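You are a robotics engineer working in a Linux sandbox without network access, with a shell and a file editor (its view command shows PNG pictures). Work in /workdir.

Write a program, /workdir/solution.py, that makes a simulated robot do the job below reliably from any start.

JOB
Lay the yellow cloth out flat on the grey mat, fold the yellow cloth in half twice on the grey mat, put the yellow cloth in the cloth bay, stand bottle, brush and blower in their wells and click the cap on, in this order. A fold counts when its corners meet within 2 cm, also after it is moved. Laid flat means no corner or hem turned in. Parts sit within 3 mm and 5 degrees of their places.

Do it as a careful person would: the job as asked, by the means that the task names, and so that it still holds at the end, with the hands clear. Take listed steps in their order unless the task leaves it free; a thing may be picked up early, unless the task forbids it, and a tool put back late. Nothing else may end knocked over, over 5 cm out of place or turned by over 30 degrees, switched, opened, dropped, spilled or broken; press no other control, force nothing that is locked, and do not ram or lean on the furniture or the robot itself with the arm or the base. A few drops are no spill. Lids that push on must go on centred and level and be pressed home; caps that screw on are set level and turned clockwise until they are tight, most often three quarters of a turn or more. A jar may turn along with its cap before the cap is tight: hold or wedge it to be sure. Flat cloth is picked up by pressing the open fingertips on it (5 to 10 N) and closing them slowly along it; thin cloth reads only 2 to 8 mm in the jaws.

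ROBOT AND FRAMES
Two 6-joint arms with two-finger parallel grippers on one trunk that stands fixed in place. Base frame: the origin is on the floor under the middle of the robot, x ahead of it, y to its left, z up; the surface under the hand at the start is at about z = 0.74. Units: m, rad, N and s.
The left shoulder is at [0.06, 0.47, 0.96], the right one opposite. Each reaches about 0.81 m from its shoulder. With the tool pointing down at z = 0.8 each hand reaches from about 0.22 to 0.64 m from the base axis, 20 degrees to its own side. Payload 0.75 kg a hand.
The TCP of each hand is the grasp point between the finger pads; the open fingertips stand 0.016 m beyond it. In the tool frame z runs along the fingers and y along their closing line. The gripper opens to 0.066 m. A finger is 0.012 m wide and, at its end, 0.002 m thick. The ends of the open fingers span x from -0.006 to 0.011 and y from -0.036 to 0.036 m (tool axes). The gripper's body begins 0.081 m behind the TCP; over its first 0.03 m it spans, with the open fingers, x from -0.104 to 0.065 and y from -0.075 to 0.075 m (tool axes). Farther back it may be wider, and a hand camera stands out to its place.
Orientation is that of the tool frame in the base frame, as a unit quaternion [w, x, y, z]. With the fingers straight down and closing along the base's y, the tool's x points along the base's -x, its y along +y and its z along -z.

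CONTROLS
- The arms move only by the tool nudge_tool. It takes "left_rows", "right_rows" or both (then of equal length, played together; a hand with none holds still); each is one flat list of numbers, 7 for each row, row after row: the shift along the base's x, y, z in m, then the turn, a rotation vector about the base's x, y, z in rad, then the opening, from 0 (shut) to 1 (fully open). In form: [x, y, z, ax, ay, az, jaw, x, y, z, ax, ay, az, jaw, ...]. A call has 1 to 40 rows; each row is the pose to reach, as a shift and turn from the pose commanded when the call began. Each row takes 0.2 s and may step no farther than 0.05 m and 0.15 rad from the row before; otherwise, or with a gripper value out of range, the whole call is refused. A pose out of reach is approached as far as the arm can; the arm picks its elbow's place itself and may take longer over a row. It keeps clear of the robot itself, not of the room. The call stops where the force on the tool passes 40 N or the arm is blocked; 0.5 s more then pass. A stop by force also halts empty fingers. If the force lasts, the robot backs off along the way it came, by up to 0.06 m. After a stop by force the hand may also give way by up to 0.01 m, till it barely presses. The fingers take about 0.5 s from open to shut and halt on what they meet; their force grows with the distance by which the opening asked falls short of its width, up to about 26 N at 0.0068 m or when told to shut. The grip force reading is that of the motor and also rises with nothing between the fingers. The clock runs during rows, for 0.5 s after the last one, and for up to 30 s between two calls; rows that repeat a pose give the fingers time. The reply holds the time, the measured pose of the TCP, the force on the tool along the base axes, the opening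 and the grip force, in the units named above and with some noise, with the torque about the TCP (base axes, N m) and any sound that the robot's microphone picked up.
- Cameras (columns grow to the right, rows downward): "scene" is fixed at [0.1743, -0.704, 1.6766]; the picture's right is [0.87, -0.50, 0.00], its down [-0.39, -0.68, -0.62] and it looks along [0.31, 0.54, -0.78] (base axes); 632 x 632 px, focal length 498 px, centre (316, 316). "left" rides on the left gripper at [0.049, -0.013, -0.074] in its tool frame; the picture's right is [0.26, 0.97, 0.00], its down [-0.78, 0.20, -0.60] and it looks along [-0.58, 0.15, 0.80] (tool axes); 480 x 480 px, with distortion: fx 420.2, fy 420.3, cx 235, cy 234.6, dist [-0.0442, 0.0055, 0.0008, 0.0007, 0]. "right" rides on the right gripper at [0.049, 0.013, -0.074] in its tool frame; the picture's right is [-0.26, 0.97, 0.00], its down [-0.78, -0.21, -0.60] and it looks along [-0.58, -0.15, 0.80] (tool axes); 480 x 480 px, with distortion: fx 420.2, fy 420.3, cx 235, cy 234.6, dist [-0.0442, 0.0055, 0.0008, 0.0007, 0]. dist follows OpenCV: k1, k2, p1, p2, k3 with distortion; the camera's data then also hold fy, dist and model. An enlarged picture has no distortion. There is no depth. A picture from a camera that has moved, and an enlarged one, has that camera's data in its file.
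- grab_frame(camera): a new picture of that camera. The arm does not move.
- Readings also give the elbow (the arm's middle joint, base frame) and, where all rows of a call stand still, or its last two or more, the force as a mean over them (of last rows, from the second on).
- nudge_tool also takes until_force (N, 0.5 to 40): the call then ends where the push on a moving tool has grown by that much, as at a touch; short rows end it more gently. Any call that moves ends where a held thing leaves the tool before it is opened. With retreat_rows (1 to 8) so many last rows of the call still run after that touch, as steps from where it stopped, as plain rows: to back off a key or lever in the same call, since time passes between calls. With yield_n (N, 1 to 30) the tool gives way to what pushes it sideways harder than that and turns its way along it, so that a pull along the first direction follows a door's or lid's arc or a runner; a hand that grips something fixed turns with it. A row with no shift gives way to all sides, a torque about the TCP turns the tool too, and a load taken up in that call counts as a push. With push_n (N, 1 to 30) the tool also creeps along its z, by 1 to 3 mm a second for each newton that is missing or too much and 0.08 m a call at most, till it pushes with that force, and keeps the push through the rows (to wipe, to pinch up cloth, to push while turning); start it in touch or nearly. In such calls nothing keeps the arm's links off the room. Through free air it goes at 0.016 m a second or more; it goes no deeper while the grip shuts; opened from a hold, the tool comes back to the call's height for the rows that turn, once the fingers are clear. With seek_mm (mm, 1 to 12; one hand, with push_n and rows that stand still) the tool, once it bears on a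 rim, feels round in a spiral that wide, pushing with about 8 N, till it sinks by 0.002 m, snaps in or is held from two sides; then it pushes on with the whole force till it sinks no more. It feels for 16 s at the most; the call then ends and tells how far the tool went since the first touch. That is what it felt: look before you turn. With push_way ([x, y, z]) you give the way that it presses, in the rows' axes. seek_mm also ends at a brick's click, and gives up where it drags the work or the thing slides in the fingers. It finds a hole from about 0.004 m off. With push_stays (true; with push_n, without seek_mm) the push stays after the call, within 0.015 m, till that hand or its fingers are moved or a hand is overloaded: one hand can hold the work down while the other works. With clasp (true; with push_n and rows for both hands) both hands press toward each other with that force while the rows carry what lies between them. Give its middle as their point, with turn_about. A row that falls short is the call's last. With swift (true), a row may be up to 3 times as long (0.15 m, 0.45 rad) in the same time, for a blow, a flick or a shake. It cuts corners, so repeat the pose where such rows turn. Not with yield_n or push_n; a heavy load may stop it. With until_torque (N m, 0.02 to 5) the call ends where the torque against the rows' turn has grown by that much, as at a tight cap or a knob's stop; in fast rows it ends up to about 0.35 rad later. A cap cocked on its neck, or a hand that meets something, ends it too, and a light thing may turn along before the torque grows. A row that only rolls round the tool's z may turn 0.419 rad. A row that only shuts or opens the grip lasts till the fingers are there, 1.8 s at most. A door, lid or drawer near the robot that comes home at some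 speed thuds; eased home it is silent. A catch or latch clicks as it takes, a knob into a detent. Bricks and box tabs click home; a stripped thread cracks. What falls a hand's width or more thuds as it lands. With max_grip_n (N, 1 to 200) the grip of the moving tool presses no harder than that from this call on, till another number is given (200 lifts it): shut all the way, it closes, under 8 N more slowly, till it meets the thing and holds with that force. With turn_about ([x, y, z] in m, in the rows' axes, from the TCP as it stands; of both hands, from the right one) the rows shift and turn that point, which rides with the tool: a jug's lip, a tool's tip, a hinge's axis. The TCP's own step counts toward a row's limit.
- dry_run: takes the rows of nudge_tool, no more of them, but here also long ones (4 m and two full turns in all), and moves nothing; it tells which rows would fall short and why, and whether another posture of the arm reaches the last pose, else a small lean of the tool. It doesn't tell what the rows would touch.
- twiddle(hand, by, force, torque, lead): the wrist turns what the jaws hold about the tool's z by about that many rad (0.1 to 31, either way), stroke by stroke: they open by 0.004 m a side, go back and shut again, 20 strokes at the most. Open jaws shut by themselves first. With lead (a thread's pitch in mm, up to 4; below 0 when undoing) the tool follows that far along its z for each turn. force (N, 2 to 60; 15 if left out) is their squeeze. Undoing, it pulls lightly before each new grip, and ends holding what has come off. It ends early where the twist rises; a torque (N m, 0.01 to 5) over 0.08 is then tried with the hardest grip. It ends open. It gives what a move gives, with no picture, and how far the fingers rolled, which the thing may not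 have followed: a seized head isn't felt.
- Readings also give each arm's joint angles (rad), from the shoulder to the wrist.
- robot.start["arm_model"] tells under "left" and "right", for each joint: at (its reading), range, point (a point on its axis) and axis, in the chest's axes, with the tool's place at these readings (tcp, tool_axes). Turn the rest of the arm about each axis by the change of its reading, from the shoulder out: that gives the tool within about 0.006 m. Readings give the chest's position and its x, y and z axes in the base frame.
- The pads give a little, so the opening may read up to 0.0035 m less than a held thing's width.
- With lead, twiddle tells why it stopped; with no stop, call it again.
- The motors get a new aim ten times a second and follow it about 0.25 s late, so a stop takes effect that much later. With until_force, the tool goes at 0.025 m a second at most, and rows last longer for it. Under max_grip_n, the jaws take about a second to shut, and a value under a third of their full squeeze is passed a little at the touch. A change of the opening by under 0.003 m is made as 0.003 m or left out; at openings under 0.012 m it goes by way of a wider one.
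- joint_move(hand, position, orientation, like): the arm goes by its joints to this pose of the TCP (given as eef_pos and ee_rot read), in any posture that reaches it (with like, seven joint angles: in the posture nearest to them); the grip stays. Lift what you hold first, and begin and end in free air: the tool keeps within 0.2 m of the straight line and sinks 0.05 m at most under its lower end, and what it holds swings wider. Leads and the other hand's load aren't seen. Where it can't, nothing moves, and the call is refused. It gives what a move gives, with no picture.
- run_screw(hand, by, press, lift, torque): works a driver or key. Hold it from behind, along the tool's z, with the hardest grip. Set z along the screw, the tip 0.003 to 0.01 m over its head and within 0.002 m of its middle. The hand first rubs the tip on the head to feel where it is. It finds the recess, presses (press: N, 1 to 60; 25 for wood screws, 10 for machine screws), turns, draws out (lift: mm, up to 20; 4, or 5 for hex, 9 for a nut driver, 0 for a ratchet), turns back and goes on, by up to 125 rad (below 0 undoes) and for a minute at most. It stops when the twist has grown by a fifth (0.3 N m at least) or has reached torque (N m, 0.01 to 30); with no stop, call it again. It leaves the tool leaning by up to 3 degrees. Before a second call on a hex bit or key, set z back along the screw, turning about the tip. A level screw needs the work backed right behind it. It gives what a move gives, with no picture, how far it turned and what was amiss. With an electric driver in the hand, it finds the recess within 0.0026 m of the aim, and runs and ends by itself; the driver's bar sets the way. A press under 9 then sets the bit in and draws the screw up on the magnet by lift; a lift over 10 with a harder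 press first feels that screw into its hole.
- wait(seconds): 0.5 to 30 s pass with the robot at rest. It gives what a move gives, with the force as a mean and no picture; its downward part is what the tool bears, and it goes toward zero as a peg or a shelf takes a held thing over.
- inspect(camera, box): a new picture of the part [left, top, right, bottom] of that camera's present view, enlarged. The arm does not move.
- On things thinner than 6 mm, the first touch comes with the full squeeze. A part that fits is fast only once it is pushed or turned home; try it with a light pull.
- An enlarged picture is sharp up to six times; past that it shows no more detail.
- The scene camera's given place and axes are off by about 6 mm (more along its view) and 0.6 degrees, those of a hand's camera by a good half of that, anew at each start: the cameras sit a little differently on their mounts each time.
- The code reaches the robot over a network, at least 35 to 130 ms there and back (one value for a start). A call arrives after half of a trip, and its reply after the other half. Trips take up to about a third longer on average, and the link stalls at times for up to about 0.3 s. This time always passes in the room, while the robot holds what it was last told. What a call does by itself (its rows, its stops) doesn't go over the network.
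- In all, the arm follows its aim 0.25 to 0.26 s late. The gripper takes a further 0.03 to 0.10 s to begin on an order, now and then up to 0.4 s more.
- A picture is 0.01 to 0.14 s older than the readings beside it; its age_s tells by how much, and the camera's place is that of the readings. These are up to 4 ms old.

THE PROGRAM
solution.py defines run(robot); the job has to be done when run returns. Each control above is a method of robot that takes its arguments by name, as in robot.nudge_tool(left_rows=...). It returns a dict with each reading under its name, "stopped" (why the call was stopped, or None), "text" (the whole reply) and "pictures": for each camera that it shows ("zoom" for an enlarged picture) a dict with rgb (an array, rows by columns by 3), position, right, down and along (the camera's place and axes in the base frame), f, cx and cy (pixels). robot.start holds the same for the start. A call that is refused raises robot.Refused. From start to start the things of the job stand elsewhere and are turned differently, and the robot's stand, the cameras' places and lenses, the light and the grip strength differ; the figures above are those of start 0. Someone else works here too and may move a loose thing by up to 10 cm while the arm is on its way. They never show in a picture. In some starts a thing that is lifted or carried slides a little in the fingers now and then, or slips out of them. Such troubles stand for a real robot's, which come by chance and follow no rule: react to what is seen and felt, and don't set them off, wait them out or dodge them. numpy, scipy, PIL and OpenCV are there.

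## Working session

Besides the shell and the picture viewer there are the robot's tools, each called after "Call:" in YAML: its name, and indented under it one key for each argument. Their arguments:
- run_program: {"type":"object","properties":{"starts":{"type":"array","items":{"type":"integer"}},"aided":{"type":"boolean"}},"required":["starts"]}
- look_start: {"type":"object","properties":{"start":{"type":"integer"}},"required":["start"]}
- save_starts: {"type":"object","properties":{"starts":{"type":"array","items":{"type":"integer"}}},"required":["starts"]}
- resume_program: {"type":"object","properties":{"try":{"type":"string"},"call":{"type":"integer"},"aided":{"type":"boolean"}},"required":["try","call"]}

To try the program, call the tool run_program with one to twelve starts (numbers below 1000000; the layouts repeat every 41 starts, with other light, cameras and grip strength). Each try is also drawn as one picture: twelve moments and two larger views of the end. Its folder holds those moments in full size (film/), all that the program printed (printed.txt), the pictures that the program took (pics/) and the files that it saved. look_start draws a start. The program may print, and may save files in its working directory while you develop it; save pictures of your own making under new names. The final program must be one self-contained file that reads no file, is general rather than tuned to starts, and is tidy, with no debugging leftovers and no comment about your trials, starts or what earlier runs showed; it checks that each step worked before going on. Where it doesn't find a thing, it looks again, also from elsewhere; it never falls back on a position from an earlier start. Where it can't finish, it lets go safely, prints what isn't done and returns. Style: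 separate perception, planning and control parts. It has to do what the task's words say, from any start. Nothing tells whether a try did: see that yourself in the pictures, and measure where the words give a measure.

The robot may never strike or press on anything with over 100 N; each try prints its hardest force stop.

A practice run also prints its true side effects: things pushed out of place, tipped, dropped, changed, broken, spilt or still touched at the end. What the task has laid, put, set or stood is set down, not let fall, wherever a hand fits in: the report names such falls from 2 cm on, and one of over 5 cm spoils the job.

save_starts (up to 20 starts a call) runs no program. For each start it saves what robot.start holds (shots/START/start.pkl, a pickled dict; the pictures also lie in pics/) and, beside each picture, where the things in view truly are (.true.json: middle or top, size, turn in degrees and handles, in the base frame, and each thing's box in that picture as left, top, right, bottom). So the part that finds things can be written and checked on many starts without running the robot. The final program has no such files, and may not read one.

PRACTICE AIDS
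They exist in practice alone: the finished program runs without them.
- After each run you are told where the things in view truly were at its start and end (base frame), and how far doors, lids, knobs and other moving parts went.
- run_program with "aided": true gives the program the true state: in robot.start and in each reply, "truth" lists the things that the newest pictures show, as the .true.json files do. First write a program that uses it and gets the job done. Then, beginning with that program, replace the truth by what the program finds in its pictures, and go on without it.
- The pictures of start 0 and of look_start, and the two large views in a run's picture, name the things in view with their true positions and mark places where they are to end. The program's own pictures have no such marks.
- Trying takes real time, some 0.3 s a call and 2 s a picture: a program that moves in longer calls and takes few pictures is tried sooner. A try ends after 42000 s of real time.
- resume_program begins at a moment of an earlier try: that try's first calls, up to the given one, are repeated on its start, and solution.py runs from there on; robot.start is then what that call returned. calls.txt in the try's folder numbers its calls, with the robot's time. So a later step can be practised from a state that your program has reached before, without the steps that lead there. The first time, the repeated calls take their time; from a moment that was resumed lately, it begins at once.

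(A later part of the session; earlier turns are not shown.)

Call:
run_program:
  starts: [0,2,4,5,7,8,10,11,12,13,14,16]
  aided: true

```text
start 0: the program ran to its end; ended at 564 s after 324 calls; force stops 0; side effects: none; picture: runs/049_start0/film.png
truly, at the start (base frame, m): yellow cloth middle [0.488, 0.143, 0.76], its own corners [[0.402, 0.215, 0.747], [0.42, 0.145, 0.741], [0.536, 0.032, 0.741], [0.519, 0.241, 0.741]], 21% lying open; cloth bay top [0.473, -0.47, 0.752], turned -90.0 degrees; screen cleaner bottle middle [0.336, -0.267, 0.756], turned 178.0 degrees; red vent brush middle [0.323, -0.398, 0.79], turned -38.0 degrees; black dust blower middle [0.329, -0.565, 0.798], turned -90.0 degrees; blue spray cap middle [0.304, -0.499, 0.762], turned 94.0 degrees; cleaning board middle [0.467, -0.47, 0.744], turned -90.0 degrees; blue cleaning case middle [0.502, -0.47, 0.762], turned -90.0 degrees
truly, at the end (base frame, m): yellow cloth middle [0.524, -0.093, 0.747], its own corners [[0.583, -0.002, 0.746], [0.587, -0.001, 0.744], [0.615, -0.02, 0.746], [0.552, -0.172, 0.742]], 27% lying open; grey mat top [0.485, -0.12, 0.74], turned -90.0 degrees; cloth bay top [0.473, -0.47, 0.752], turned -90.0 degrees; screen cleaner bottle middle [0.364, -0.647, 0.791], turned -165.0 degrees; red vent brush middle [0.33, -0.426, 0.79], turned -38.0 degrees; black dust blower middle [0.329, -0.565, 0.798], turned -90.0 degrees; blue spray cap middle [0.304, -0.499, 0.762], turned 94.0 degrees; cleaning board middle [0.467, -0.47, 0.744], turned -90.0 degrees; blue cleaning case middle [0.502, -0.47, 0.762], turned -90.0 degrees
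None 20:16:05
[377] sweep: the corner is out of reach
[454] timeup 0.94 sides [306, 312, 301, 305] skew -2.0 z [5, 2, 23, 8] at [419, -99]
[492] f1 roll 0 top-bottom far/near [3, 2, 3] [8, -20, 21] sheet [318, 168, 322, 142] 7 [10, 5, 2, 3] 271
[563] f2 (-0.003, -0.003, 0.014) {'back': 0, 'slack': 40, 'apart': 123} max 175 near-far [2, -94, -1] sheet [176, 193, 133, 151] 36 [0, 4, 1, 3] 324
real 3874

start 2: the program ran to its end; ended at 595 s after 347 calls; force stops 0; side effects: none; picture: runs/049_start2/film.png
truly, at the start (base frame, m): yellow cloth middle [0.498, 0.123, 0.76], its own corners [[0.409, 0.2, 0.75], [0.433, 0.126, 0.741], [0.521, 0.012, 0.742], [0.519, 0.205, 0.752]], 24% lying open; cloth bay top [0.473, -0.47, 0.752], turned -90.0 degrees; screen cleaner bottle middle [0.323, -0.343, 0.799], turned 158.0 degrees; red vent brush middle [0.329, -0.498, 0.79], turned -90.0 degrees; black dust blower middle [0.329, -0.565, 0.798], turned -90.0 degrees; blue spray cap middle [0.329, -0.44, 0.762], turned -90.0 degrees; cleaning board middle [0.467, -0.47, 0.744], turned -90.0 degrees; blue cleaning case middle [0.502, -0.47, 0.762], turned -90.0 degrees; white lead plug middle [0.596, -0.643, 0.752], turned 0.0 degrees
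truly, at the end (base frame, m): yellow cloth middle [0.463, -0.455, 0.758], its own corners [[0.543, -0.374, 0.761], [0.538, -0.4, 0.753], [0.547, -0.414, 0.759], [0.536, -0.371, 0.766]], 27% lying open; grey mat top [0.485, -0.12, 0.74], turned -90.0 degrees; cloth bay top [0.473, -0.47, 0.752], turned -90.0 degrees; screen cleaner bottle middle [0.366, -0.645, 0.791], turned 113.0 degrees; red vent brush middle [0.329, -0.498, 0.79], turned -90.0 degrees; black dust blower middle [0.329, -0.565, 0.798], turned -90.0 degrees; blue spray cap middle [0.329, -0.44, 0.762], turned -90.0 degrees; cleaning board middle [0.467, -0.47, 0.744], turned -90.0 degrees; blue cleaning case middle [0.502, -0.47, 0.762], turned -90.0 degrees; white lead plug middle [0.596, -0.643, 0.752], turned 0.0 degrees; grey lead plug middle [0.583, -0.703, 0.752], turned -2.0 degrees; blue lead plug middle [0.553, -0.758, 0.752], turned -4.0 degrees; white lead middle [0.69, -0.643, 0.751]; grey lead middle [0.69, -0.703, 0.751]; lead board middle [0.69, -0.698, 0.744], turned -90.0 degrees; blue lead middle [0.69, -0.758, 0.75]
None 20:15:27
[433] spreading: the corner is no longer there
[442] spreading: the corner is no longer there
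[447] timeup 0.9 sides [240, 297, 269, 316] skew 3.8 z [1, 15, 23, 1] at [466, -78]
[492] f1 roll 0.004 top-bottom far/near [0, 32, 9] [3, 31, 13] sheet [322, 173, 311, 161] 12 [4, 3, 2, 13] 274
[565] f2 (-0.003, -0.003, 0.014) {'back': 36, 'slack': 19, 'apart': 123} max 41 near-far [-10, 10, 2] sheet [165, 174, 156, 170] 12 [1, 5, 6, 3] 328
[595] st max 45 [68, 81, 760] outline [89, 102]
real 3843

start 4: the program ran to its end; ended at 486 s after 258 calls; force stops 0; side effects: none; picture: runs/049_start4/film.png
truly, at the start (base frame, m): yellow cloth middle [0.505, 0.271, 0.76], its own corners [[0.425, 0.334, 0.746], [0.443, 0.252, 0.741], [0.537, 0.158, 0.741], [0.524, 0.376, 0.741]], 20% lying open; grey mat top [0.485, -0.12, 0.74], turned -90.0 degrees; cloth bay top [0.473, -0.47, 0.752], turned -90.0 degrees; screen cleaner bottle middle [0.306, -0.376, 0.799], turned 46.0 degrees; red vent brush middle [0.329, -0.498, 0.79], turned -90.0 degrees; black dust blower middle [0.329, -0.565, 0.798], turned -90.0 degrees; blue spray cap middle [0.27, -0.447, 0.752], turned -90.0 degrees; cleaning board middle [0.467, -0.47, 0.744], turned -90.0 degrees; blue cleaning case middle [0.502, -0.47, 0.762], turned -90.0 degrees
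truly, at the end (base frame, m): yellow cloth middle [0.448, -0.09, 0.744], its own corners [[0.6, 0.013, 0.744], [0.609, -0.043, 0.741], [0.293, -0.048, 0.742], [0.289, -0.003, 0.751]], 54% lying open; grey mat top [0.485, -0.12, 0.74], turned -90.0 degrees; cloth bay top [0.473, -0.47, 0.752], turned -90.0 degrees; screen cleaner bottle middle [0.333, -0.425, 0.799], turned 31.0 degrees; red vent brush middle [0.329, -0.498, 0.79], turned -90.0 degrees; black dust blower middle [0.329, -0.565, 0.798], turned -90.0 degrees; blue spray cap middle [0.27, -0.447, 0.752], turned -90.0 degrees
None 20:15:27
[329] sweep: the corner is out of reach
[445] timeup 0.89 sides [217, 284, 251, 313] skew 4.6 z [9, 18, 21, 7] at [458, -88]
[486] f1 roll 0.007 top-bottom far/near [-7, 56, 3] [-3, 45, 9] sheet [323, 183, 313, 160] 14 [6, 18, 3, 1] 258
real 3069

start 5: the program ran to its end; ended at 525 s after 302 calls; force stops 0; side effects: none; picture: runs/049_start5/film.png
truly, at the start (base frame, m): yellow cloth middle [0.557, 0.2, 0.76], its own corners [[0.459, 0.251, 0.748], [0.493, 0.176, 0.741], [0.633, 0.125, 0.741], [0.574, 0.313, 0.741]], 23% lying open; grey mat top [0.485, -0.12, 0.74], turned -90.0 degrees; cloth bay top [0.473, -0.47, 0.752], turned -90.0 degrees; screen cleaner bottle middle [0.288, -0.275, 0.756], turned 1.0 degrees; red vent brush middle [0.31, -0.492, 0.79], turned 47.0 degrees; black dust blower middle [0.329, -0.565, 0.798], turned -90.0 degrees; blue spray cap middle [0.415, -0.321, 0.752], turned 3.0 degrees; cleaning board middle [0.467, -0.47, 0.744], turned -90.0 degrees; blue cleaning case middle [0.502, -0.47, 0.762], turned -90.0 degrees; leaflet middle [0.789, -0.162, 0.873], turned -84.0 degrees
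truly, at the end (base frame, m): yellow cloth middle [0.439, -0.078, 0.744], its own corners [[0.6, -0.015, 0.745], [0.596, -0.004, 0.742], [0.283, 0.005, 0.744], [0.292, -0.003, 0.741]], 47% lying open; grey mat top [0.485, -0.12, 0.74], turned -90.0 degrees; cloth bay top [0.473, -0.47, 0.752], turned -90.0 degrees; screen cleaner bottle middle [0.331, -0.425, 0.799], turned -140.0 degrees; red vent brush middle [0.31, -0.492, 0.79], turned 47.0 degrees; black dust blower middle [0.329, -0.565, 0.798], turned -90.0 degrees; blue spray cap middle [0.364, -0.647, 0.754], turned 45.0 degrees; cleaning board middle [0.467, -0.47, 0.744], turned -90.0 degrees; blue cleaning case middle [0.502, -0.47, 0.762], turned -90.0 degrees; white lead plug middle [0.596, -0.643, 0.752], turned 0.0 degrees
None 20:16:06
[441] timeup 0.98 sides [314, 315, 313, 307] skew 1.0 z [1, 2, 3, 13] at [477, -81]
[477] f1 roll 0 top-bottom far/near [4, -12, 3] [-6, 10, 5] sheet [322, 158, 320, 142] 13 [4, 1, 2, 5] 269
[515] FAILED f2 a clamp came up empty ['f2', 'fold_second', 'take_near_end']
real 3353

start 7: the program ran to its end; ended at 450 s after 238 calls; force stops 0; side effects: none; picture: runs/049_start7/film.png
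truly, at the start (base frame, m): yellow cloth middle [0.58, 0.338, 0.759], its own corners [[0.463, 0.362, 0.747], [0.513, 0.298, 0.741], [0.648, 0.248, 0.742], [0.602, 0.436, 0.741]], 28% lying open; cloth bay top [0.473, -0.37, 0.752], turned -90.0 degrees; screen cleaner bottle middle [0.307, -0.289, 0.799], turned -148.0 degrees; red vent brush middle [0.304, -0.39, 0.79], turned 98.0 degrees; black dust blower middle [0.328, -0.486, 0.798], turned -170.0 degrees; blue spray cap middle [0.329, -0.34, 0.762], turned -90.0 degrees; cleaning board middle [0.467, -0.37, 0.744], turned -90.0 degrees; blue cleaning case middle [0.502, -0.37, 0.762], turned -90.0 degrees; white lead plug middle [0.596, -0.543, 0.752], turned 0.0 degrees; grey lead plug middle [0.583, -0.603, 0.752], turned -2.0 degrees; white lead middle [0.69, -0.543, 0.751]
truly, at the end (base frame, m): yellow cloth middle [0.492, -0.078, 0.743], its own corners [[0.689, 0.008, 0.745], [0.407, 0.101, 0.749], [0.296, -0.18, 0.742], [0.583, -0.233, 0.752]], 93% lying open; grey mat top [0.485, -0.02, 0.74], turned -90.0 degrees; cloth bay top [0.473, -0.37, 0.752], turned -90.0 degrees; screen cleaner bottle middle [0.313, -0.569, 0.791], turned -148.0 degrees; red vent brush middle [0.304, -0.39, 0.79], turned 98.0 degrees; black dust blower middle [0.328, -0.486, 0.798], turned -170.0 degrees; blue spray cap middle [0.329, -0.34, 0.762], turned -90.0 degrees
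None 20:16:07
[220] spreading: the cloth slipped out
[450] timeup 0.93 sides [292, 263, 297, 302] skew 7.5 z [2, 12, 5, 9] at [492, -75]
[450] FAILED f1 the cloth is out of reach ['f1', 'fold_first', 'plan_fold_pinches']
real 3256

start 8: the program ran to its end; ended at 577 s after 335 calls; force stops 0; side effects: none; picture: runs/049_start8/film.png
truly, at the start (base frame, m): yellow cloth middle [0.563, 0.185, 0.759], its own corners [[0.476, 0.257, 0.749], [0.483, 0.171, 0.742], [0.614, 0.102, 0.741], [0.568, 0.3, 0.741]], 26% lying open; grey mat top [0.485, -0.12, 0.74], turned -90.0 degrees; cloth bay top [0.473, -0.47, 0.752], turned -90.0 degrees; screen cleaner bottle middle [0.305, -0.344, 0.799], turned 175.0 degrees; red vent brush middle [0.422, -0.644, 0.75], turned 2.0 degrees; black dust blower middle [0.331, -0.578, 0.798], turned -141.0 degrees; blue spray cap middle [0.334, -0.479, 0.762], turned 136.0 degrees; cleaning board middle [0.467, -0.47, 0.744], turned -90.0 degrees; blue cleaning case middle [0.502, -0.47, 0.762], turned -90.0 degrees
truly, at the end (base frame, m): yellow cloth middle [0.523, -0.092, 0.746], its own corners [[0.597, -0.023, 0.741], [0.568, 0.006, 0.741], [0.605, -0.023, 0.753], [0.593, -0.017, 0.749]], 27% lying open; grey mat top [0.485, -0.12, 0.74], turned -90.0 degrees; cloth bay top [0.473, -0.47, 0.752], turned -90.0 degrees; screen cleaner bottle middle [0.33, -0.425, 0.799], turned 175.0 degrees; red vent brush middle [0.422, -0.644, 0.75], turned 2.0 degrees; black dust blower middle [0.331, -0.578, 0.798], turned -141.0 degrees; blue spray cap middle [0.334, -0.479, 0.762], turned 136.0 degrees; cleaning board middle [0.467, -0.47, 0.744], turned -90.0 degrees; blue cleaning case middle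 [0.502, -0.47, 0.762], turned -90.0 degrees
None 20:15:27
[460] timeup 0.93 sides [302, 314, 298, 303] skew -1.0 z [4, 3, 1, 15] at [415, -81]
[505] f1 roll 0.007 top-bottom far/near [18, -18, 3] [-24, -13, 1] sheet [325, 156, 321, 143] 10 [6, 3, 7, 13] 282
[576] f2 (-0.003, -0.003, 0.014) {'back': 0, 'slack': 37, 'apart': 116} max 49 near-far [15, -13, 10] sheet [161, 196, 167, 155] 15 [1, 16, 20, 5] 335
real 3843

start 10: the program ran to its end; ended at 568 s after 311 calls; force stops 1, the hardest at 40 N; side effects: none; picture: runs/049_start10/film.png
truly, at the start (base frame, m): yellow cloth middle [0.464, 0.261, 0.76], its own corners [[0.377, 0.327, 0.753], [0.397, 0.269, 0.741], [0.473, 0.144, 0.741], [0.481, 0.348, 0.755]], 22% lying open; grey mat top [0.435, -0.07, 0.74], turned -90.0 degrees; cloth bay top [0.423, -0.42, 0.752], turned -90.0 degrees; screen cleaner bottle middle [0.279, -0.325, 0.799], turned -90.0 degrees; red vent brush middle [0.279, -0.448, 0.79], turned -90.0 degrees; black dust blower middle [0.283, -0.547, 0.798], turned -178.0 degrees; blue spray cap middle [0.274, -0.375, 0.762], turned 98.0 degrees; cleaning board middle [0.417, -0.42, 0.744], turned -90.0 degrees; blue cleaning case middle [0.452, -0.42, 0.762], turned -90.0 degrees
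truly, at the end (base frame, m): yellow cloth middle [0.525, -0.087, 0.747], its own corners [[0.615, -0.032, 0.757], [0.568, -0.024, 0.741], [0.592, -0.008, 0.746], [0.585, -0.027, 0.757]], 26% lying open; grey mat top [0.435, -0.07, 0.74], turned -90.0 degrees; cloth bay top [0.419, -0.433, 0.752], turned -93.0 degrees; screen cleaner bottle middle [0.313, -0.646, 0.791], turned -150.0 degrees; red vent brush middle [0.279, -0.448, 0.79], turned -90.0 degrees; black dust blower middle [0.283, -0.547, 0.798], turned -178.0 degrees; blue spray cap middle [0.274, -0.375, 0.762], turned 98.0 degrees; cleaning board middle [0.417, -0.42, 0.744], turned -90.0 degrees; blue cleaning case middle [0.448, -0.435, 0.762], turned -93.0 degrees; leaflet middle [0.762, -0.113, 0.873], turned -99.0 degrees
None 20:15:27
[459] timeup 0.95 sides [303, 262, 289, 307] skew -9.1 z [9, 1, 9, 1] at [379, -64]
[497] f1 roll 0 top-bottom far/near [-27, -16, 3] [34, -8, 1] sheet [332, 149, 312, 147] 14 [7, 2, 3, 9] 258
[567] f2 (-0.003, -0.003, 0.014) {'back': 0, 'slack': 36, 'apart': 132} max 50 near-far [20, -14, 13] sheet [168, 163, 141, 150] 19 [3, 4, 1, 1] 311
real 4237

start 11: the program ran to its end; ended at 444 s after 247 calls; force stops 0; side effects: none; picture: runs/049_start11/film.png
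truly, at the start (base frame, m): yellow cloth middle [0.58, 0.243, 0.76], its own corners [[0.476, 0.276, 0.752], [0.536, 0.187, 0.742], [0.666, 0.153, 0.741], [0.55, 0.329, 0.741]], 22% lying open; grey mat top [0.485, -0.12, 0.74], turned -90.0 degrees; cloth bay top [0.473, -0.47, 0.752], turned -90.0 degrees; screen cleaner bottle middle [0.311, -0.372, 0.799], turned 149.0 degrees; red vent brush middle [0.329, -0.498, 0.79], turned -90.0 degrees; black dust blower middle [0.329, -0.565, 0.798], turned -90.0 degrees; cleaning board middle [0.467, -0.47, 0.744], turned -90.0 degrees; blue cleaning case middle [0.502, -0.47, 0.762], turned -90.0 degrees; leaflet middle [0.743, -0.071, 0.873], turned -79.0 degrees; white lead plug middle [0.596, -0.643, 0.752], turned 0.0 degrees
truly, at the end (base frame, m): yellow cloth middle [0.402, -0.067, 0.743], its own corners [[0.556, -0.217, 0.741], [0.33, -0.203, 0.742], [0.31, 0.078, 0.743], [0.53, 0.088, 0.747]], 79% lying open; grey mat top [0.485, -0.12, 0.74], turned -90.0 degrees; cloth bay top [0.473, -0.47, 0.752], turned -90.0 degrees; screen cleaner bottle middle [0.362, -0.646, 0.791], turned 118.0 degrees; red vent brush middle [0.329, -0.498, 0.79], turned -90.0 degrees; black dust blower middle [0.329, -0.565, 0.798], turned -90.0 degrees; blue spray cap middle [0.326, -0.421, 0.762], turned -81.0 degrees
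None 20:15:24
[321] sweep: the corner is out of reach
[444] timeup 0.79 sides [226, 306, 220, 282] skew -4.0 z [2, 1, 7, 3] at [428, -67]
real 2981

start 12: the program ran to its end; ended at 514 s after 273 calls; force stops 0; side effects: none; picture: runs/049_start12/film.png
truly, at the start (base frame, m): yellow cloth middle [0.496, 0.2, 0.758], its own corners [[0.406, 0.276, 0.748], [0.415, 0.19, 0.741], [0.523, 0.085, 0.742], [0.531, 0.287, 0.768]], 25% lying open; grey mat top [0.485, -0.12, 0.74], turned -90.0 degrees; cloth bay top [0.473, -0.47, 0.752], turned -90.0 degrees; screen cleaner bottle middle [0.329, -0.436, 0.799], turned -13.0 degrees; red vent brush middle [0.329, -0.498, 0.79], turned -90.0 degrees; black dust blower middle [0.329, -0.565, 0.798], turned -90.0 degrees; blue spray cap middle [0.272, -0.353, 0.752], turned 89.0 degrees; cleaning board middle [0.467, -0.47, 0.744], turned -90.0 degrees; blue cleaning case middle [0.502, -0.47, 0.762], turned -90.0 degrees
truly, at the end (base frame, m): yellow cloth middle [0.499, -0.108, 0.746], its own corners [[0.57, -0.026, 0.747], [0.585, -0.046, 0.756], [0.477, -0.17, 0.748], [0.563, -0.023, 0.741]], 27% lying open; grey mat top [0.485, -0.12, 0.74], turned -90.0 degrees; cloth bay top [0.473, -0.47, 0.752], turned -90.0 degrees; screen cleaner bottle middle [0.329, -0.436, 0.799], turned -13.0 degrees; red vent brush middle [0.329, -0.498, 0.79], turned -90.0 degrees; black dust blower middle [0.329, -0.565, 0.798], turned -90.0 degrees; blue spray cap middle [0.272, -0.353, 0.752], turned 89.0 degrees; cleaning board middle [0.467, -0.47, 0.744], turned -90.0 degrees; blue cleaning case middle [0.502, -0.47, 0.762], turned -90.0 degrees; leaflet middle [0.778, -0.06, 0.873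], turned -94.0 degrees
truly, parts that move: brown carton front bottom flap turns from 90 (shut) to 0 (open) degrees: 0 at the start, 0 to 0 on the way, 0 at the end; brown carton back bottom flap turns from 90 (shut) to 0 (open) degrees: 0 at the start, 0 to 0 on the way, 0 at the end; brown carton right bottom flap turns from 90 (shut) to 0 (open) degrees: -0 at the start, -0 to -0 on the way, -0 at the end
None 20:15:24
[393] steps ['draw', 'draw', 'unskew'] skew 1.2 natural -1.0 [5, 2, 7, 9]
[393] FLAT after 359 0.97 sides [314, 306, 300, 308] skew -2.6 z [6, 5, 10, 13] at [469, -89]
[436] f1 roll 0.007 top-bottom far/near [6, -2, 8] [15, -2, 11] sheet [315, 168, 324, 139] 11 [3, 10, 5, 9] 219
[513] f2 (-0.003, -0.003, 0.014) {'back': 24, 'slack': 41, 'apart': 121} max 171 near-far [-33, -84, 8] sheet [163, 168, 161, 157] 19 [3, 4, 11, 5] 273
real 3388

start 13: the program ran to its end; ended at 590 s after 339 calls; force stops 0; side effects: none; picture: runs/049_start13/film.png
truly, at the start (base frame, m): yellow cloth middle [0.495, 0.179, 0.758], its own corners [[0.402, 0.247, 0.741], [0.406, 0.154, 0.741], [0.58, 0.13, 0.741], [0.496, 0.273, 0.744]], 23% lying open; grey mat top [0.485, -0.12, 0.74], turned -90.0 degrees; cloth bay top [0.473, -0.47, 0.752], turned -90.0 degrees; screen cleaner bottle middle [0.332, -0.35, 0.799], turned 47.0 degrees; red vent brush middle [0.3, -0.515, 0.79], turned 78.0 degrees; black dust blower middle [0.331, -0.586, 0.798], turned -2.0 degrees; blue spray cap middle [0.31, -0.463, 0.762], turned 76.0 degrees; blue cleaning case middle [0.502, -0.47, 0.762], turned -90.0 degrees; cleaning board middle [0.467, -0.47, 0.744], turned -90.0 degrees; white lead plug middle [0.596, -0.643, 0.752], turned 0.0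 degrees; white lead middle [0.69, -0.643, 0.751]; grey lead plug middle [0.583, -0.703, 0.752], turned -2.0 degrees; leaflet middle [0.845, -0.188, 0.873], turned -99.0 degrees
truly, at the end (base frame, m): yellow cloth middle [0.452, -0.46, 0.757], its own corners [[0.509, -0.371, 0.77], [0.502, -0.371, 0.767], [0.538, -0.408, 0.765], [0.529, -0.391, 0.758]], 27% lying open; grey mat top [0.485, -0.12, 0.74], turned -90.0 degrees; cloth bay top [0.473, -0.471, 0.752], turned -90.0 degrees; screen cleaner bottle middle [0.312, -0.669, 0.791], turned 51.0 degrees; red vent brush middle [0.3, -0.515, 0.79], turned 79.0 degrees; black dust blower middle [0.331, -0.586, 0.798], turned -2.0 degrees; blue spray cap middle [0.31, -0.463, 0.762], turned 76.0 degrees; cleaning board middle [0.467, -0.47, 0.744], turned -90.0 degrees; blue cleaning case middle [0.502, -0.471, 0.762], turned -90.0 degrees; white lead plug middle [0.596, -0.643, 0.752], turned 0.0 degrees; grey lead plug middle [0.583, -0.703, 0.752], turned -2.0 degrees; blue lead plug middle [0.553, -0.758, 0.752], turned -4.0 degrees; white lead middle [0.69, -0.643, 0.751]; grey lead middle [0.69, -0.703, 0.751]; lead board middle [0.69, -0.698, 0.744], turned -90.0 degrees; blue lead middle [0.69, -0.758, 0.75]
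None 20:16:02
[238] spreading: the cloth slipped out
[444] timeup 0.95 sides [301, 310, 296, 308] skew -1.1 z [1, 1, 18, 16] at [473, -57]
[482] f1 roll 0 top-bottom far/near [5, -1, 0] [11, 1, 26] sheet [321, 156, 313, 145] 11 [6, 1, 2, 11] 267
[557] f2 (-0.003, -0.003, 0.014) {'back': 0, 'slack': 36, 'apart': 125} max 26 near-far [8, -13, 11] sheet [163, 164, 160, 156] 10 [1, 4, 4, 4] 320
[590] st max 52 [47, 85, 765] outline [98, 96]
real 3986

start 14: the program ran to its end; ended at 465 s after 274 calls; force stops 0; side effects: none; picture: runs/049_start14/film.png
truly, at the start (base frame, m): yellow cloth middle [0.481, 0.189, 0.758], its own corners [[0.365, 0.205, 0.751], [0.416, 0.128, 0.744], [0.585, 0.161, 0.741], [0.435, 0.284, 0.742]], 23% lying open; cloth bay top [0.473, -0.47, 0.752], turned -90.0 degrees; screen cleaner bottle middle [0.333, -0.438, 0.799], turned 14.0 degrees; red vent brush middle [0.329, -0.498, 0.79], turned -90.0 degrees; black dust blower middle [0.301, -0.596, 0.798], turned 112.0 degrees; blue spray cap middle [0.265, -0.492, 0.752], turned -93.0 degrees; cleaning board middle [0.467, -0.47, 0.744], turned -90.0 degrees; blue cleaning case middle [0.502, -0.47, 0.762], turned -90.0 degrees; white lead plug middle [0.596, -0.643, 0.752], turned 0.0 degrees; grey lead plug middle [0.583, -0.703, 0.752], turned -2.0 degrees
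truly, at the end (base frame, m): yellow cloth middle [0.505, -0.091, 0.743], its own corners [[0.574, -0.205, 0.76], [0.389, -0.27, 0.741], [0.335, 0.035, 0.743], [0.583, 0.079, 0.75]], 84% lying open; grey mat top [0.485, -0.12, 0.74], turned -90.0 degrees; cloth bay top [0.473, -0.47, 0.752], turned -90.0 degrees; screen cleaner bottle middle [0.333, -0.438, 0.799], turned 14.0 degrees; red vent brush middle [0.329, -0.498, 0.79], turned -90.0 degrees; black dust blower middle [0.301, -0.596, 0.798], turned 112.0 degrees; blue spray cap middle [0.265, -0.492, 0.752], turned -93.0 degrees
None 20:16:05
[380] sweep: the corner is out of reach
[464] timeup 0.84 sides [196, 284, 252, 310] skew 7.8 z [1, 20, 10, 3] at [470, -88]
real 3089

start 16: the program ran to its end; ended at 444 s after 221 calls; force stops 0; side effects: care bottle on the floor; picture: runs/049_start16/film.png
truly, at the start (base frame, m): yellow cloth middle [0.41, 0.174, 0.76], its own corners [[0.318, 0.222, 0.747], [0.342, 0.174, 0.741], [0.465, 0.068, 0.743], [0.413, 0.272, 0.741]], 21% lying open; grey mat top [0.435, -0.17, 0.74], turned -90.0 degrees; cloth bay top [0.423, -0.52, 0.752], turned -90.0 degrees; screen cleaner bottle middle [0.279, -0.425, 0.799], turned -90.0 degrees; red vent brush middle [0.383, -0.38, 0.782], turned -71.0 degrees; black dust blower middle [0.276, -0.584, 0.798], turned 170.0 degrees; blue spray cap middle [0.279, -0.49, 0.762], turned -90.0 degrees; cleaning board middle [0.417, -0.52, 0.744], turned -90.0 degrees; blue cleaning case middle [0.452, -0.52, 0.762], turned -90.0 degrees; leaflet middle [0.74, -0.3, 0.873], turned -99.0 degrees
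truly, at the end (base frame, m): yellow cloth middle [0.316, -0.144, 0.745], its own corners [[0.273, 0.024, 0.766], [0.333, -0.245, 0.746], [0.428, -0.324, 0.743], [0.45, -0.012, 0.742]], 67% lying open; grey mat top [0.435, -0.17, 0.74], turned -90.0 degrees; cloth bay top [0.423, -0.52, 0.752], turned -90.0 degrees; screen cleaner bottle middle [0.123, -0.426, 0.016], turned 115.0 degrees; red vent brush middle [0.313, -0.693, 0.782], turned -146.0 degrees; black dust blower middle [0.276, -0.584, 0.798], turned 170.0 degrees; blue spray cap middle [0.279, -0.49, 0.762], turned -90.0 degrees
None 20:16:06
clearing the way: the bottle has slipped out
clearing the way: the bottle is not to be seen
clearing the way: the bottle is not to be seen
clearing the way: the bottle is not to be seen
clearing the way: the bottle is not to be seen
[444] timeup 0.67 sides [124, 313, 181, 276] skew -15.5 z [6, 3, 2, 26] at [367, -141]
real 2613
```

```bash
cd /workdir; python dev/story.py 049_0 049_2 049_4 049_5 049_7 049_8 | cut -c1-210
```

```text
== 049_0
 99: A0.21 pinch l0@29/2.6
 129: A0.32 pinch r0@23/3.6
 154: A0.43 pinch r0@24/1.7 l3@23/2.6 str 266 => lay FLIP
 199: A0.91 sk-5.1 z[4,28,9,1] sup0.66 q-2.0 [51,9,2,5] {0:51,5:46} T[56,32,1,2] pinch l2@26/2.6 r1@20/2.3 => lay
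 238: A0.97 sk-0.2 z[1,10,10,8] sup0.81 q-0.8 [11,2,0,16] {0:11,48:16} T[7,6,5,8] => sweep 3 ([[563, -242, 750], [250, -212, 740], [267, 90, 750], [579, 71, 749]], 0.97)
 259: A0.97 sk-1.4 z[0,10,9,10] sup0.87 q-1.0 [17,2,1,4] {0:17} T[13,7,6,3] => sweep 0 ([[557, -253, 750], [243, -236, 739], [260, 68, 748], [573, 59, 749]], 0.98)
 279: A0.96 sk0.7 z[-1,10,9,8] sup0.72 q-0.8 [21,1,3,15] {0:21,48:15} T[4,5,3,10] pinch l3@15/0.0 r0@20/0.7 pinch l3@4/5.0 r0@19/0.7 => lay FLIP
 334: A0.90 sk0.7 z[1,6,3,-6] sup0.74 q-1.5 [21,3,3,44] {0:21,48:44} T[6,5,2,11] pinch l2@10/4.0 r1@14/2.3 => lay
 377: A0.96 sk0.3 z[5,6,1,11] sup0.75 q0.2 [5,4,17,14] {32:17,48:14} T[1,5,14,8]
 383: A0.96 sk0.3 z[5,6,1,11] sup0.74 q-0.8 [7,3,16,20] {32:16,48:20,52:10} T[2,4,14,15] pinch l3@25/4.6 r0@26/2.6 => lay FLIP
 417: A1.00 sk-2.5 z[7,2,25,8] sup0.89 q-0.8 [8,4,7,4] {} T[4,2,17,4] pinch l2@26/2.6 r1@19/3.0 => lay
 454: A0.97 sk-2.0 z[5,2,23,8] pinch l3@122/2.0 r0@141/2.3
 492: A0.51
 563: A0.27
== 049_2
 72: A0.23 pinch l0@29/3.9
 102: A0.30 pinch r0@36/2.3
 124: A0.42 pinch r0@37/0.8 l3@25/2.7 str 250 => lay FLIP
 167: A0.58 pinch l3@29/3.1 r2@23/8.6 str 197 => lay
 212: A0.79 sk-6.9 z[1,1,5,10] sup0.55 q2.7 [103,52,2,2] {0:103,16:52} T[137,54,50,37] pinch l2@19/3.1 r1@20/2.7 => lay FLIP
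 258: A0.81 sk-5.2 z[1,18,9,1] sup0.60 q1.2 [6,29,89,22] {16:29,32:89,48:22} T[3,61,114,22] => sweep 3 ([[347, -123, 741], [583, -202, 757], [619, 91, 749], [432, 176, 741]], 0.77)
 277: A0.80 sk-7.9 z[1,17,9,1] sup0.51 q-1.0 [5,37,91,5] {16:37,32:91} T[5,69,113,3] pinch l3@19/2.3 r0@21/2.7 => lay
 314: A0.95 sk-0.9 z[4,6,8,5] sup0.74 q-2.3 [11,2,5,18] {0:11,48:18,57:12} T[6,5,6,13] => draw [53, -3]
 336: A0.98 sk-0.3 z[3,6,6,2] sup0.92 q-0.8 [6,0,3,7] {} T[6,5,5,5] => unskew -2.9
 357: A0.99 sk1.0 z[5,6,5,2] sup0.97 q1.0 [3,3,4,8] {} T[4,3,5,5] => draw [-26, -8]
 374: A1.00 sk0.2 z[5,6,5,1] sup0.96 q0.0 [1,1,0,2] {} T[4,3,3,1] => draw [35, -4]
 396: A1.00 sk0.2 z[4,6,5,1] sup0.95 q0.2 [2,1,2,3] {} T[3,3,4,2] pinch l3@19/2.3 r0@22/3.1 => lay FLIP
 429: A0.92 sk3.8 z[1,15,23,1] sup0.76 q-0.5 [4,32,7,6] {16:32,24:29} T[4,75,43,3] !!spreading: the corner is no longer there
 438: A0.92 sk3.8 z[1,15,23,1] sup0.75 q-0.2 [4,33,14,6] {16:33,32:14,24:28} T[4,74,43,3] !!spreading: the corner is no longer there
 447: A0.92 sk3.8 z[1,15,23,1] pinch l3@113/2.3 r0@84/2.7
 492: A0.55
 565: A0.29 pinch r1@127/7.4
 595: A0.26
== 049_4
 72: A0.22 pinch l0@29/3.2
 104: A0.33 pinch r0@30/3.1
 125: A0.37 pinch r0@29/2.7 l3@12/7.0 str 253 => lay FLIP
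 168: A0.60 pinch l2@24/3.1 r1@26/3.7 str 215 => lay
 217: A0.86 sk-11.8 z[5,1,15,6] sup0.56 q1.0 [78,6,1,17] {0:78,48:17} T[122,6,12,10] => sweep 3 ([[531, -266, 741], [271, -105, 742], [275, 101, 743], [578, 39, 755]], 0.89)
 236: A0.88 sk-13.8 z[2,1,15,3] sup0.72 q-0.3 [71,7,2,1] {0:71} T[117,5,11,4] pinch l3@5/2.4 r0@17/3.6 => lay FLIP
 286: A0.86 sk1.4 z[7,3,4,14] sup0.71 q0.2 [38,7,1,40] {0:38,48:40,53:43} T[72,8,1,69] pinch l2@9/2.9 r1@21/2.4 => lay
 329: A0.96 sk-0.7 z[7,4,4,14] sup0.73 q0.3 [8,5,16,12] {32:16,48:12} T[5,6,15,6]
 334: A0.96 sk-0.7 z[7,4,4,14] sup0.71 q-2.2 [8,5,12,22] {32:12,48:22} T[5,6,9,16] => sweep 3 ([[300, -179, 745], [606, -202, 744], [615, 104, 745], [310, 120, 754]], 0.97)
 356: A0.96 sk-1.8 z[5,4,5,14] sup0.76 q-1.8 [14,6,5,14] {0:14,48:14} T[10,6,6,9] => sweep 0 ([[301, -229, 744], [608, -210, 744], [596, 96, 745], [289, 73, 752]], 0.96)
 375: A0.96 sk1.5 z[4,4,5,12] sup0.78 q0.0 [5,4,8,22] {48:22} T[4,4,7,16] pinch l3@25/2.2 r0@27/3.2 => lay FLIP
 409: A0.89 sk3.6 z[12,24,20,4] sup0.68 q0.0 [12,47,24,6] {0:12,16:47,32:24} T[6,99,64,2] => sweep 0 ([[566, -215, 759], [354, -253, 749], [333, 54, 747], [583, 68, 760]], 0.87)
 426: A0.89 sk4.8 z[9,19,20,7] sup0.64 q2.5 [40,18,13,29] {0:40,16:18,32:13,48:29,59:36} T[38,67,42,26] => sweep 3 ([[566, -216, 758], [353, -257, 749], [331, 55, 747], [582, 67, 761]], 0.89)
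 445: A0.91 sk4.6 z[9,18,21,7] pinch l3@99/2.4 r0@68/2.2
 486: A0.55
== 049_5
 117: A0.23 pinch l0@36/2.0
 147: A0.30 pinch r0@30/1.7
 167: A0.38 pinch r0@30/1.7 l3@19/2.7 str 257 => lay FLIP
 218: A0.84 sk-15.7 z[1,5,10,1] sup0.58 q-1.0 [17,32,65,5] {0:17,16:32,32:65} T[11,35,164,2] => sweep 0 ([[676, -228, 745], [366, -234, 741], [388, 57, 741], [538, 23, 751]], 0.79)
 238: A0.82 sk-12.3 z[1,5,11,1] sup0.42 q1.0 [11,37,85,18] {0:11,16:37,32:85,48:18} T[7,38,170,19] pinch l2@25/2.7 r1@25/3.1 => lay
 276: A0.96 sk0.4 z[1,5,1,14] sup0.76 q-1.2 [9,5,5,21] {0:9,48:21} T[5,7,3,12] => sweep 3 ([[558, -230, 745], [245, -194, 741], [266, 107, 748], [577, 82, 741]], 0.97)
 298: A0.96 sk-1.7 z[1,5,1,8] sup0.85 q-1.2 [19,3,6,5] {0:19} T[15,7,4,1] => sweep 0 ([[554, -247, 745], [240, -247, 740], [238, 56, 744], [552, 66, 741]], 0.97)
 317: A0.92 sk0.7 z[0,5,1,4] sup0.75 q-0.5 [22,3,6,29] {0:22,48:29} T[5,6,4,11] pinch l3@7/8.2 r0@20/2.4 => lay FLIP
 357: A0.91 sk0.3 z[5,11,4,-17] sup0.75 q-1.5 [14,1,3,45] {0:14,48:45} T[6,6,2,10] pinch l2@7/2.7 r1@1/3.4 => lay
 397: A0.98 sk1.0 z[1,1,1,13] sup0.85 q-0.3 [4,10,9,10] {16:10,48:10,21:9} T[3,14,7,5] => draw [-30, -15]
 420: A0.99 sk0.6 z[1,1,1,14] sup0.88 q-0.3 [4,8,5,9] {} T[3,6,4,6] => draw [45, -4]
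 441: A1.00 sk1.0 z[1,2,3,13] pinch l2@143/2.4 r1@142/2.4
 477: A0.49 !!FAILED f2 a clamp came up empty ['f2', 'fold_second', 'take_
== 049_7
 69: A0.28 pinch l0@32/1.5
 95: A0.40 pinch r0@29/1.5
 120: A0.43 pinch r0@28/1.5 l3@7/7.6 str 231 => lay FLIP
 156: A0.80 sk-10.9 z[1,40,5,1] sup0.48 q-2.2 [52,26,33,4] {0:52,16:26,32:33,5:54,26:32} T[63,78,76,2] pinch l2@26/2.9 r1@23/2.9 => lay
 194: A0.73 sk0.3 z[1,1,24,18] sup0.44 q3.0 [94,62,19,8] {0:94,16:62,32:19} T[92,91,20,4] pinch l2@32/2.5 r3@31/0.8 !!spreading: the cloth slipped out
 238: A0.41 pinch l2@39/4.2
 266: A0.32 pinch r2@24/1.9
 293: A0.29 pinch r2@23/1.9 l0@17/3.4 str 363 => lay FLIP
 334: A0.34 pinch l1@64/6.3 r2@8/4.4 str 294 => lay FLIP
 379: A0.51 pinch l0@31/3.8 r3@7/2.1 str 206 => lay
 428: A0.86 sk-8.5 z[3,1,30,9] sup0.48 q2.8 [5,25,85,17] {16:25,32:85,48:17} T[2,35,143,23] => sweep 1 ([[683, 31, 748], [393, 105, 749], [304, -183, 741], [587, -228, 746]], 0.93)
 450: A0.95 sk7.5 z[2,12,5,9] !!FAILED f1 the cloth is out of reach ['f1', 'fold_first', 'pl
== 049_8
 69: A0.25 pinch l0@32/2.8
 98: A0.31 pinch r0@24/2.4
 123: A0.37 pinch r0@24/2.6 l1@17/2.0 str 266 => lay FLIP
 170: A0.90 sk-11.2 z[1,7,9,1] sup0.65 q-2.7 [4,25,51,7] {16:25,32:51} T[3,29,118,6] pinch l2@26/3.6 r1@15/2.8 => lay
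 212: A0.95 sk-0.4 z[13,7,1,8] sup0.71 q-1.5 [12,3,3,21] {0:12,48:21} T[10,8,2,17] => sweep 3 ([[569, -252, 747], [265, -236, 757], [268, 67, 746], [575, 63, 741]], 0.96)
 232: A0.97 sk-1.0 z[17,7,1,6] sup0.76 q-1.2 [11,2,5,13] {0:11,48:13} T[7,8,4,7] => sweep 0 ([[563, -276, 747], [260, -281, 758], [241, 14, 743], [551, 40, 741]], 0.97)
 250: A0.93 sk-0.0 z[18,7,1,3] sup0.74 q-0.2 [15,3,5,30] {0:15,48:30} T[8,8,4,13] pinch l3@12/2.4 r0@14/2.6 => lay FLIP
 288: A0.86 sk3.7 z[36,1,6,2] sup0.70 q-1.0 [39,8,7,51] {0:39,48:51} T[46,9,8,85] pinch l2@14/3.0 r1@13/3.0 => lay
 335: A0.95 sk2.4 z[9,1,13,22] sup0.72 q-0.3 [5,11,3,20] {16:11,48:20} T[3,14,12,19] => sweep 3 ([[300, -203, 748], [608, -209, 741], [609, 102, 746], [302, 97, 758]], 0.98)
 354: A0.97 sk0.2 z[8,1,6,18] sup0.84 q-0.8 [10,5,1,15] {0:10,48:15} T[7,5,2,11] pinch l3@24/2.8 r0@25/2.8 => lay FLIP
 386: A0.87 sk1.2 z[15,15,4,6] sup0.64 q-0.5 [13,43,33,5] {0:13,16:43,32:33,23:42,36:14} T[8,94,71,2] => sweep 0 ([[576, -237, 753], [366, -266, 756], [340, 32, 745], [576, 54, 748]], 0.82)
 405: A0.85 sk3.3 z[16,13,8,5] sup0.57 q1.2 [48,11,21,43] {0:48,16:11,32:21,48:43,52:43} T[47,58,41,41] => sweep 3 ([[576, -237, 753], [364, -267, 753], [340, 32, 745], [576, 54, 748]], 0.82)
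 423: A0.85 sk3.4 z[13,13,8,5] sup0.58 q-0.2 [44,7,20,46] {0:44,32:20,48:46,52:44} T[44,60,39,43] pinch l2@30/3.0 r1@25/2.8 => lay
 460: A0.94 sk-1.0 z[4,3,1,15] pinch l2@132/2.0 r0@133/2.4
 505: A0.49
 576: A0.29
```

```bash
cd /workdir; python dev/hangnum.py 049
```

```text
 0 183 F  | r0@23 c1 hang x  20 in -15 z -258 -> len-235 in   9 z  4 | l3@23 c2 hang x  -7 in -21 z -291 -> len-313 in  14 z  1 0.91
 0 223    | r1@23 c0 hang x  -1 in  11 z -287 -> len 311 in   3 z 10 | l2@26 c3 hang x  46 in -48 z -246 -> len 311 in -17 z 10 0.97
 0 314 F  | r0@20 c1 hang x  -7 in -14 z -290 -> len 315 in  12 z  6 | l3@ 4 c2 hang x -34 in -16 z -298 -> len 309 in -20 z  3 0.90
 0 363    | r1@14 c0 hang x  -4 in   4 z -291 -> len-312 in  -4 z  5 | l2@13 c3 hang x -18 in -29 z -257 -> len-304 in  -7 z 11 0.96
 0 405 F  | r0@24 c1 hang x  33 in -26 z -273 -> len-308 in -27 z  7 | l3@22 c2 hang x -12 in  -7 z -292 -> len-299 in  23 z  8 1.00
 0 440    | r1@19 c0 hang x   9 in -31 z -264 -> len 306 in  -4 z  2 | l2@26 c3 hang x  46 in  -9 z -248 -> len 301 in  -3 z 23 0.97
 2 155 F  | r0@36 c1 hang x -21 in  54 z -107 -> len -66 in  66 z 20 | l3@25 c2 hang x  33 in  95 z -267 -> len-140 in  88 z  3 0.58
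 2 200    | r2@31 c1 hang x  30 in -13 z -279 -> len 281 in -77 z  1 | l3@24 c0 hang x  69 in  -4 z -266 -> len 313 in  11 z  5 0.79
 2 246 F  | r1@21 c0 hang x  12 in  59 z -285 -> len-240 in  77 z  1 | l2@19 c3 hang x  37 in -75 z -182 -> len-172 in -76 z  1 0.81
 2 300    | r0@20 c1 hang x   5 in -26 z -273 -> len 312 in  -6 z  6 | l3@20 c2 hang x  35 in  19 z -269 -> len 303 in  -1 z  8 0.95
 2 418 F  | r0@22 c1 hang x  -3 in -25 z -287 -> len-238 in -31 z  1 | l3@17 c2 hang x   1 in  -5 z -288 -> len-269 in  12 z  1 0.92
 4 152 F  | r0@30 c1 hang x -17 in  45 z -138 -> len-151 in  43 z  7 | l3@12 c2 hang x -14 in  19 z -235 -> len-201 in  58 z  1 0.60
 4 199    | r1@28 c0 hang x  87 in -20 z -262 -> len 280 in-114 z  1 | l2@20 c3 hang x  -6 in -32 z -253 -> len 299 in  -3 z 15 0.86
 4 266 F  | r0@19 c1 hang x -23 in -13 z -278 -> len 239 in  -3 z  3 | l3@ 4 c2 hang x  -2 in   1 z -299 -> len 248 in -17 z  4 0.86
 4 307    | r1@20 c0 hang x -15 in   3 z -290 -> len-309 in -14 z  7 | l2@10 c3 hang x -25 in -29 z -266 -> len-302 in  12 z 14 0.96
 4 397 F  | r0@27 c1 hang x  12 in -30 z -273 -> len-210 in -41 z 12 | l3@25 c2 hang x -14 in  -8 z -286 -> len-250 in  13 z  4 0.89
 5 203 F  | r0@31 c1 hang x  -1 in  33 z -257 -> len-305 in  33 z  1 | l3@18 c2 hang x  -9 in -68 z -200 -> len-143 in -72 z  1 0.84
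 5 262    | r1@25 c0 hang x   7 in   7 z -289 -> len 311 in   5 z  5 | l2@27 c3 hang x  32 in -40 z -250 -> len 308 in -19 z  1 0.96
 5 341 F  | r0@20 c1 hang x  -1 in  -2 z -294 -> len 312 in  21 z 11 | l3@ 8 c2 hang x -55 in -24 z -283 -> len 305 in -30 z  4 0.91
 5 384    | r1@ 1 c0 hang x  40 in  -2 z -289 -> len-302 in -13 z  1 | l2@ 8 c3 hang x  -9 in -25 z -276 -> len-307 in   9 z 13 0.98
 7 143 F  | r0@29 c1 hang x  36 in -12 z -254 -> len-195 in   6 z  1 | l3@16 c2 hang x   3 in -23 z -290 -> len-252 in -20 z  1 0.80
 7 181    | r1@29 c0 hang x -27 in -35 z -237 -> len 169 in -32 z  1 | l2@25 c3 hang x  39 in  50 z -243 -> len 288 in  96 z 24 0.73
 7 364 F  | r2@ 8 c3 hang x -26 in  94 z -234 -> len 229 in 116 z  1 | l1@55 c0 hang x  10 in  -9 z -166 -> len 115 in -23 z 20 0.51
 7 414    | r3@16 c2 hang x -11 in -35 z -267 -> len-285 in -39 z  3 | l0@52 c1 hang x -23 in -56 z -266 -> len-211 in -84 z  9 0.86
 8 158 F  | r0@24 c1 hang x   9 in   5 z -262 -> len-312 in  15 z  1 | l3@25 c2 hang x  28 in -50 z -220 -> len-188 in -48 z  1 0.90
 8 194    | r1@16 c0 hang x -13 in -14 z -268 -> len 298 in -12 z  7 | l2@20 c3 hang x  11 in -24 z -252 -> len 309 in -11 z  1 0.95
 8 273 F  | r0@14 c1 hang x -12 in -17 z -278 -> len 259 in   8 z  1 | l3@14 c2 hang x -19 in -16 z -280 -> len 227 in -24 z  6 0.86
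 8 321    | r1@13 c0 hang x  -7 in  -5 z -286 -> len-300 in -20 z  9 | l2@15 c3 hang x -34 in -11 z -278 -> len-295 in  21 z 22 0.95
 8 375 F  | r0@26 c1 hang x -13 in -15 z -271 -> len-214 in -12 z 15 | l3@24 c2 hang x  -4 in -29 z -271 -> len-242 in -12 z  6 0.87
 8 447    | r1@24 c0 hang x  42 in  -6 z -265 -> len 302 in -13 z  3 | l2@30 c3 hang x  27 in -25 z -246 -> len 298 in   2 z  1 0.94
10 153 F  | r0@29 c1 hang x  46 in  -3 z -133 -> len-129 in  43 z  1 | l3@21 c2 hang x -10 in  41 z -287 -> len-237 in  66 z  1 0.77
10 276 F  | r3@115 c2 hang x  36 in -42 z -133 -> len  71 in-104 z  5 | l0@10 c1 hang x  -9 in 261 z -126 -> len  80 in 258 z  1 0.28
10 384 F  | r1@36 c2 hang x  45 in -41 z -200 -> len 172 in -95 z  4 | l0@22 c3 hang x -44 in  65 z -269 -> len 221 in 117 z  1 0.76
10 424    | r2@13 c1 hang x   6 in  28 z -270 -> len-288 in  16 z  7 | l3@16 c0 hang x -25 in -70 z -245 -> len-269 in -59 z  1 0.89
11 159 F  | r0@35 c1 hang x -46 in -22 z -119 -> len -95 in  23 z 15 | l3@26 c2 hang x  -7 in  33 z -234 -> len-165 in  73 z  1 0.56
11 207    | r1@25 c0 hang x  70 in  22 z -277 -> len 270 in -85 z  4 | l2@22 c3 hang x  39 in -39 z -253 -> len 307 in  -8 z  1 0.89
11 285 F  | r0@15 c1 hang x -35 in  24 z -264 -> len 216 in  37 z  1 | l3@ 7 c2 hang x -16 in -32 z -285 -> len 246 in -34 z  1 0.87
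11 348    | r0@ 4 c1 hang x -11 in   1 z -193 -> len 172 in  14 z  7 | l3@23 c2 hang x   8 in  -5 z -231 -> len 237 in  -4 z  4 0.76
11 390 F  | r1@14 c0 hang x -12 in -28 z -253 -> len 215 in -32 z  1 | l2@ 8 c3 hang x -29 in -12 z -268 -> len 218 in   2 z  9 0.81
12 128 F  | r0@24 c1 hang x  27 in -25 z -241 -> len-167 in  21 z  1 | l3@21 c2 hang x -10 in -12 z -288 -> len-259 in  19 z  1 0.80
12 166    | r1@51 c0 hang x  40 in -47 z -243 -> len 212 in-125 z  4 | l2@24 c3 hang x  30 in  23 z -261 -> len 298 in  42 z  4 0.83
12 237 F  | r3@ 4 c0 hang x -53 in  31 z -301 -> len 264 in  20 z  1 | l2@16 c1 hang x   7 in -27 z -249 -> len 189 in -25 z  8 0.80
12 312    | r0@21 c3 hang x -14 in -18 z -269 -> len-309 in  -2 z  6 | l1@17 c2 hang x -17 in -15 z -270 -> len-288 in -22 z 10 0.93
13 157 F  | r0@19 c1 hang x  40 in -10 z -253 -> len-250 in -13 z  1 | l3@22 c2 hang x -24 in -15 z -291 -> len-274 in   9 z  1 0.90
13 277 F  | r1@22 c0 hang x   3 in -28 z -263 -> len-249 in -17 z  1 | l2@26 c3 hang x   3 in -23 z -254 -> len-227 in -15 z  1 0.89
13 308    | r0@24 c1 hang x  39 in  10 z -235 -> len 289 in  26 z 18 | l3@16 c2 hang x  15 in -16 z -267 -> len 295 in -29 z  3 0.95
13 388 F  | r1@22 c0 hang x   9 in -23 z -279 -> len 311 in   9 z  7 | l2@ 9 c3 hang x -28 in -18 z -281 -> len 304 in -28 z  5 0.90
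13 429    | r0@10 c1 hang x  -3 in   2 z -284 -> len-300 in  28 z  1 | l3@10 c2 hang x  18 in -30 z -269 -> len-295 in -26 z 16 0.97
14 124 F  | r0@40 c1 hang x  -1 in   2 z -263 -> len-312 in -13 z  1 | l3@24 c2 hang x  22 in -62 z -247 -> len-209 in -45 z  1 0.90
14 182    | r1@22 c0 hang x  22 in -16 z -270 -> len 308 in   3 z  1 | l2@27 c3 hang x  40 in -20 z -251 -> len 309 in -11 z 10 0.95
14 260 F  | r0@18 c1 hang x   5 in -43 z -264 -> len 302 in -37 z  5 | l3@19 c2 hang x -63 in  35 z -306 -> len 251 in  34 z  1 0.87
14 322    | r1@ 2 c0 hang x -63 in  12 z -259 -> len-302 in  12 z  9 | l2@ 2 c3 hang x -28 in -26 z -256 -> len-278 in -42 z  1 0.92
14 448 F  | r0@24 c1 hang x  24 in -36 z -268 -> len-185 in -65 z  1 | l3@19 c2 hang x  -4 in  13 z -293 -> len-248 in  45 z  3 0.87
16 297 F  | r0@30 c1 hang x  47 in -26 z -139 -> len-106 in   3 z  1 | l3@22 c2 hang x  17 in  39 z -266 -> len-215 in  75 z  1 0.61
16 428 F  | r1@87 c2 hang x  23 in -40 z -192 -> len  94 in -79 z  3 | l0@41 c3 hang x -17 in   9 z -225 -> len 177 in  36 z  2 0.67
```

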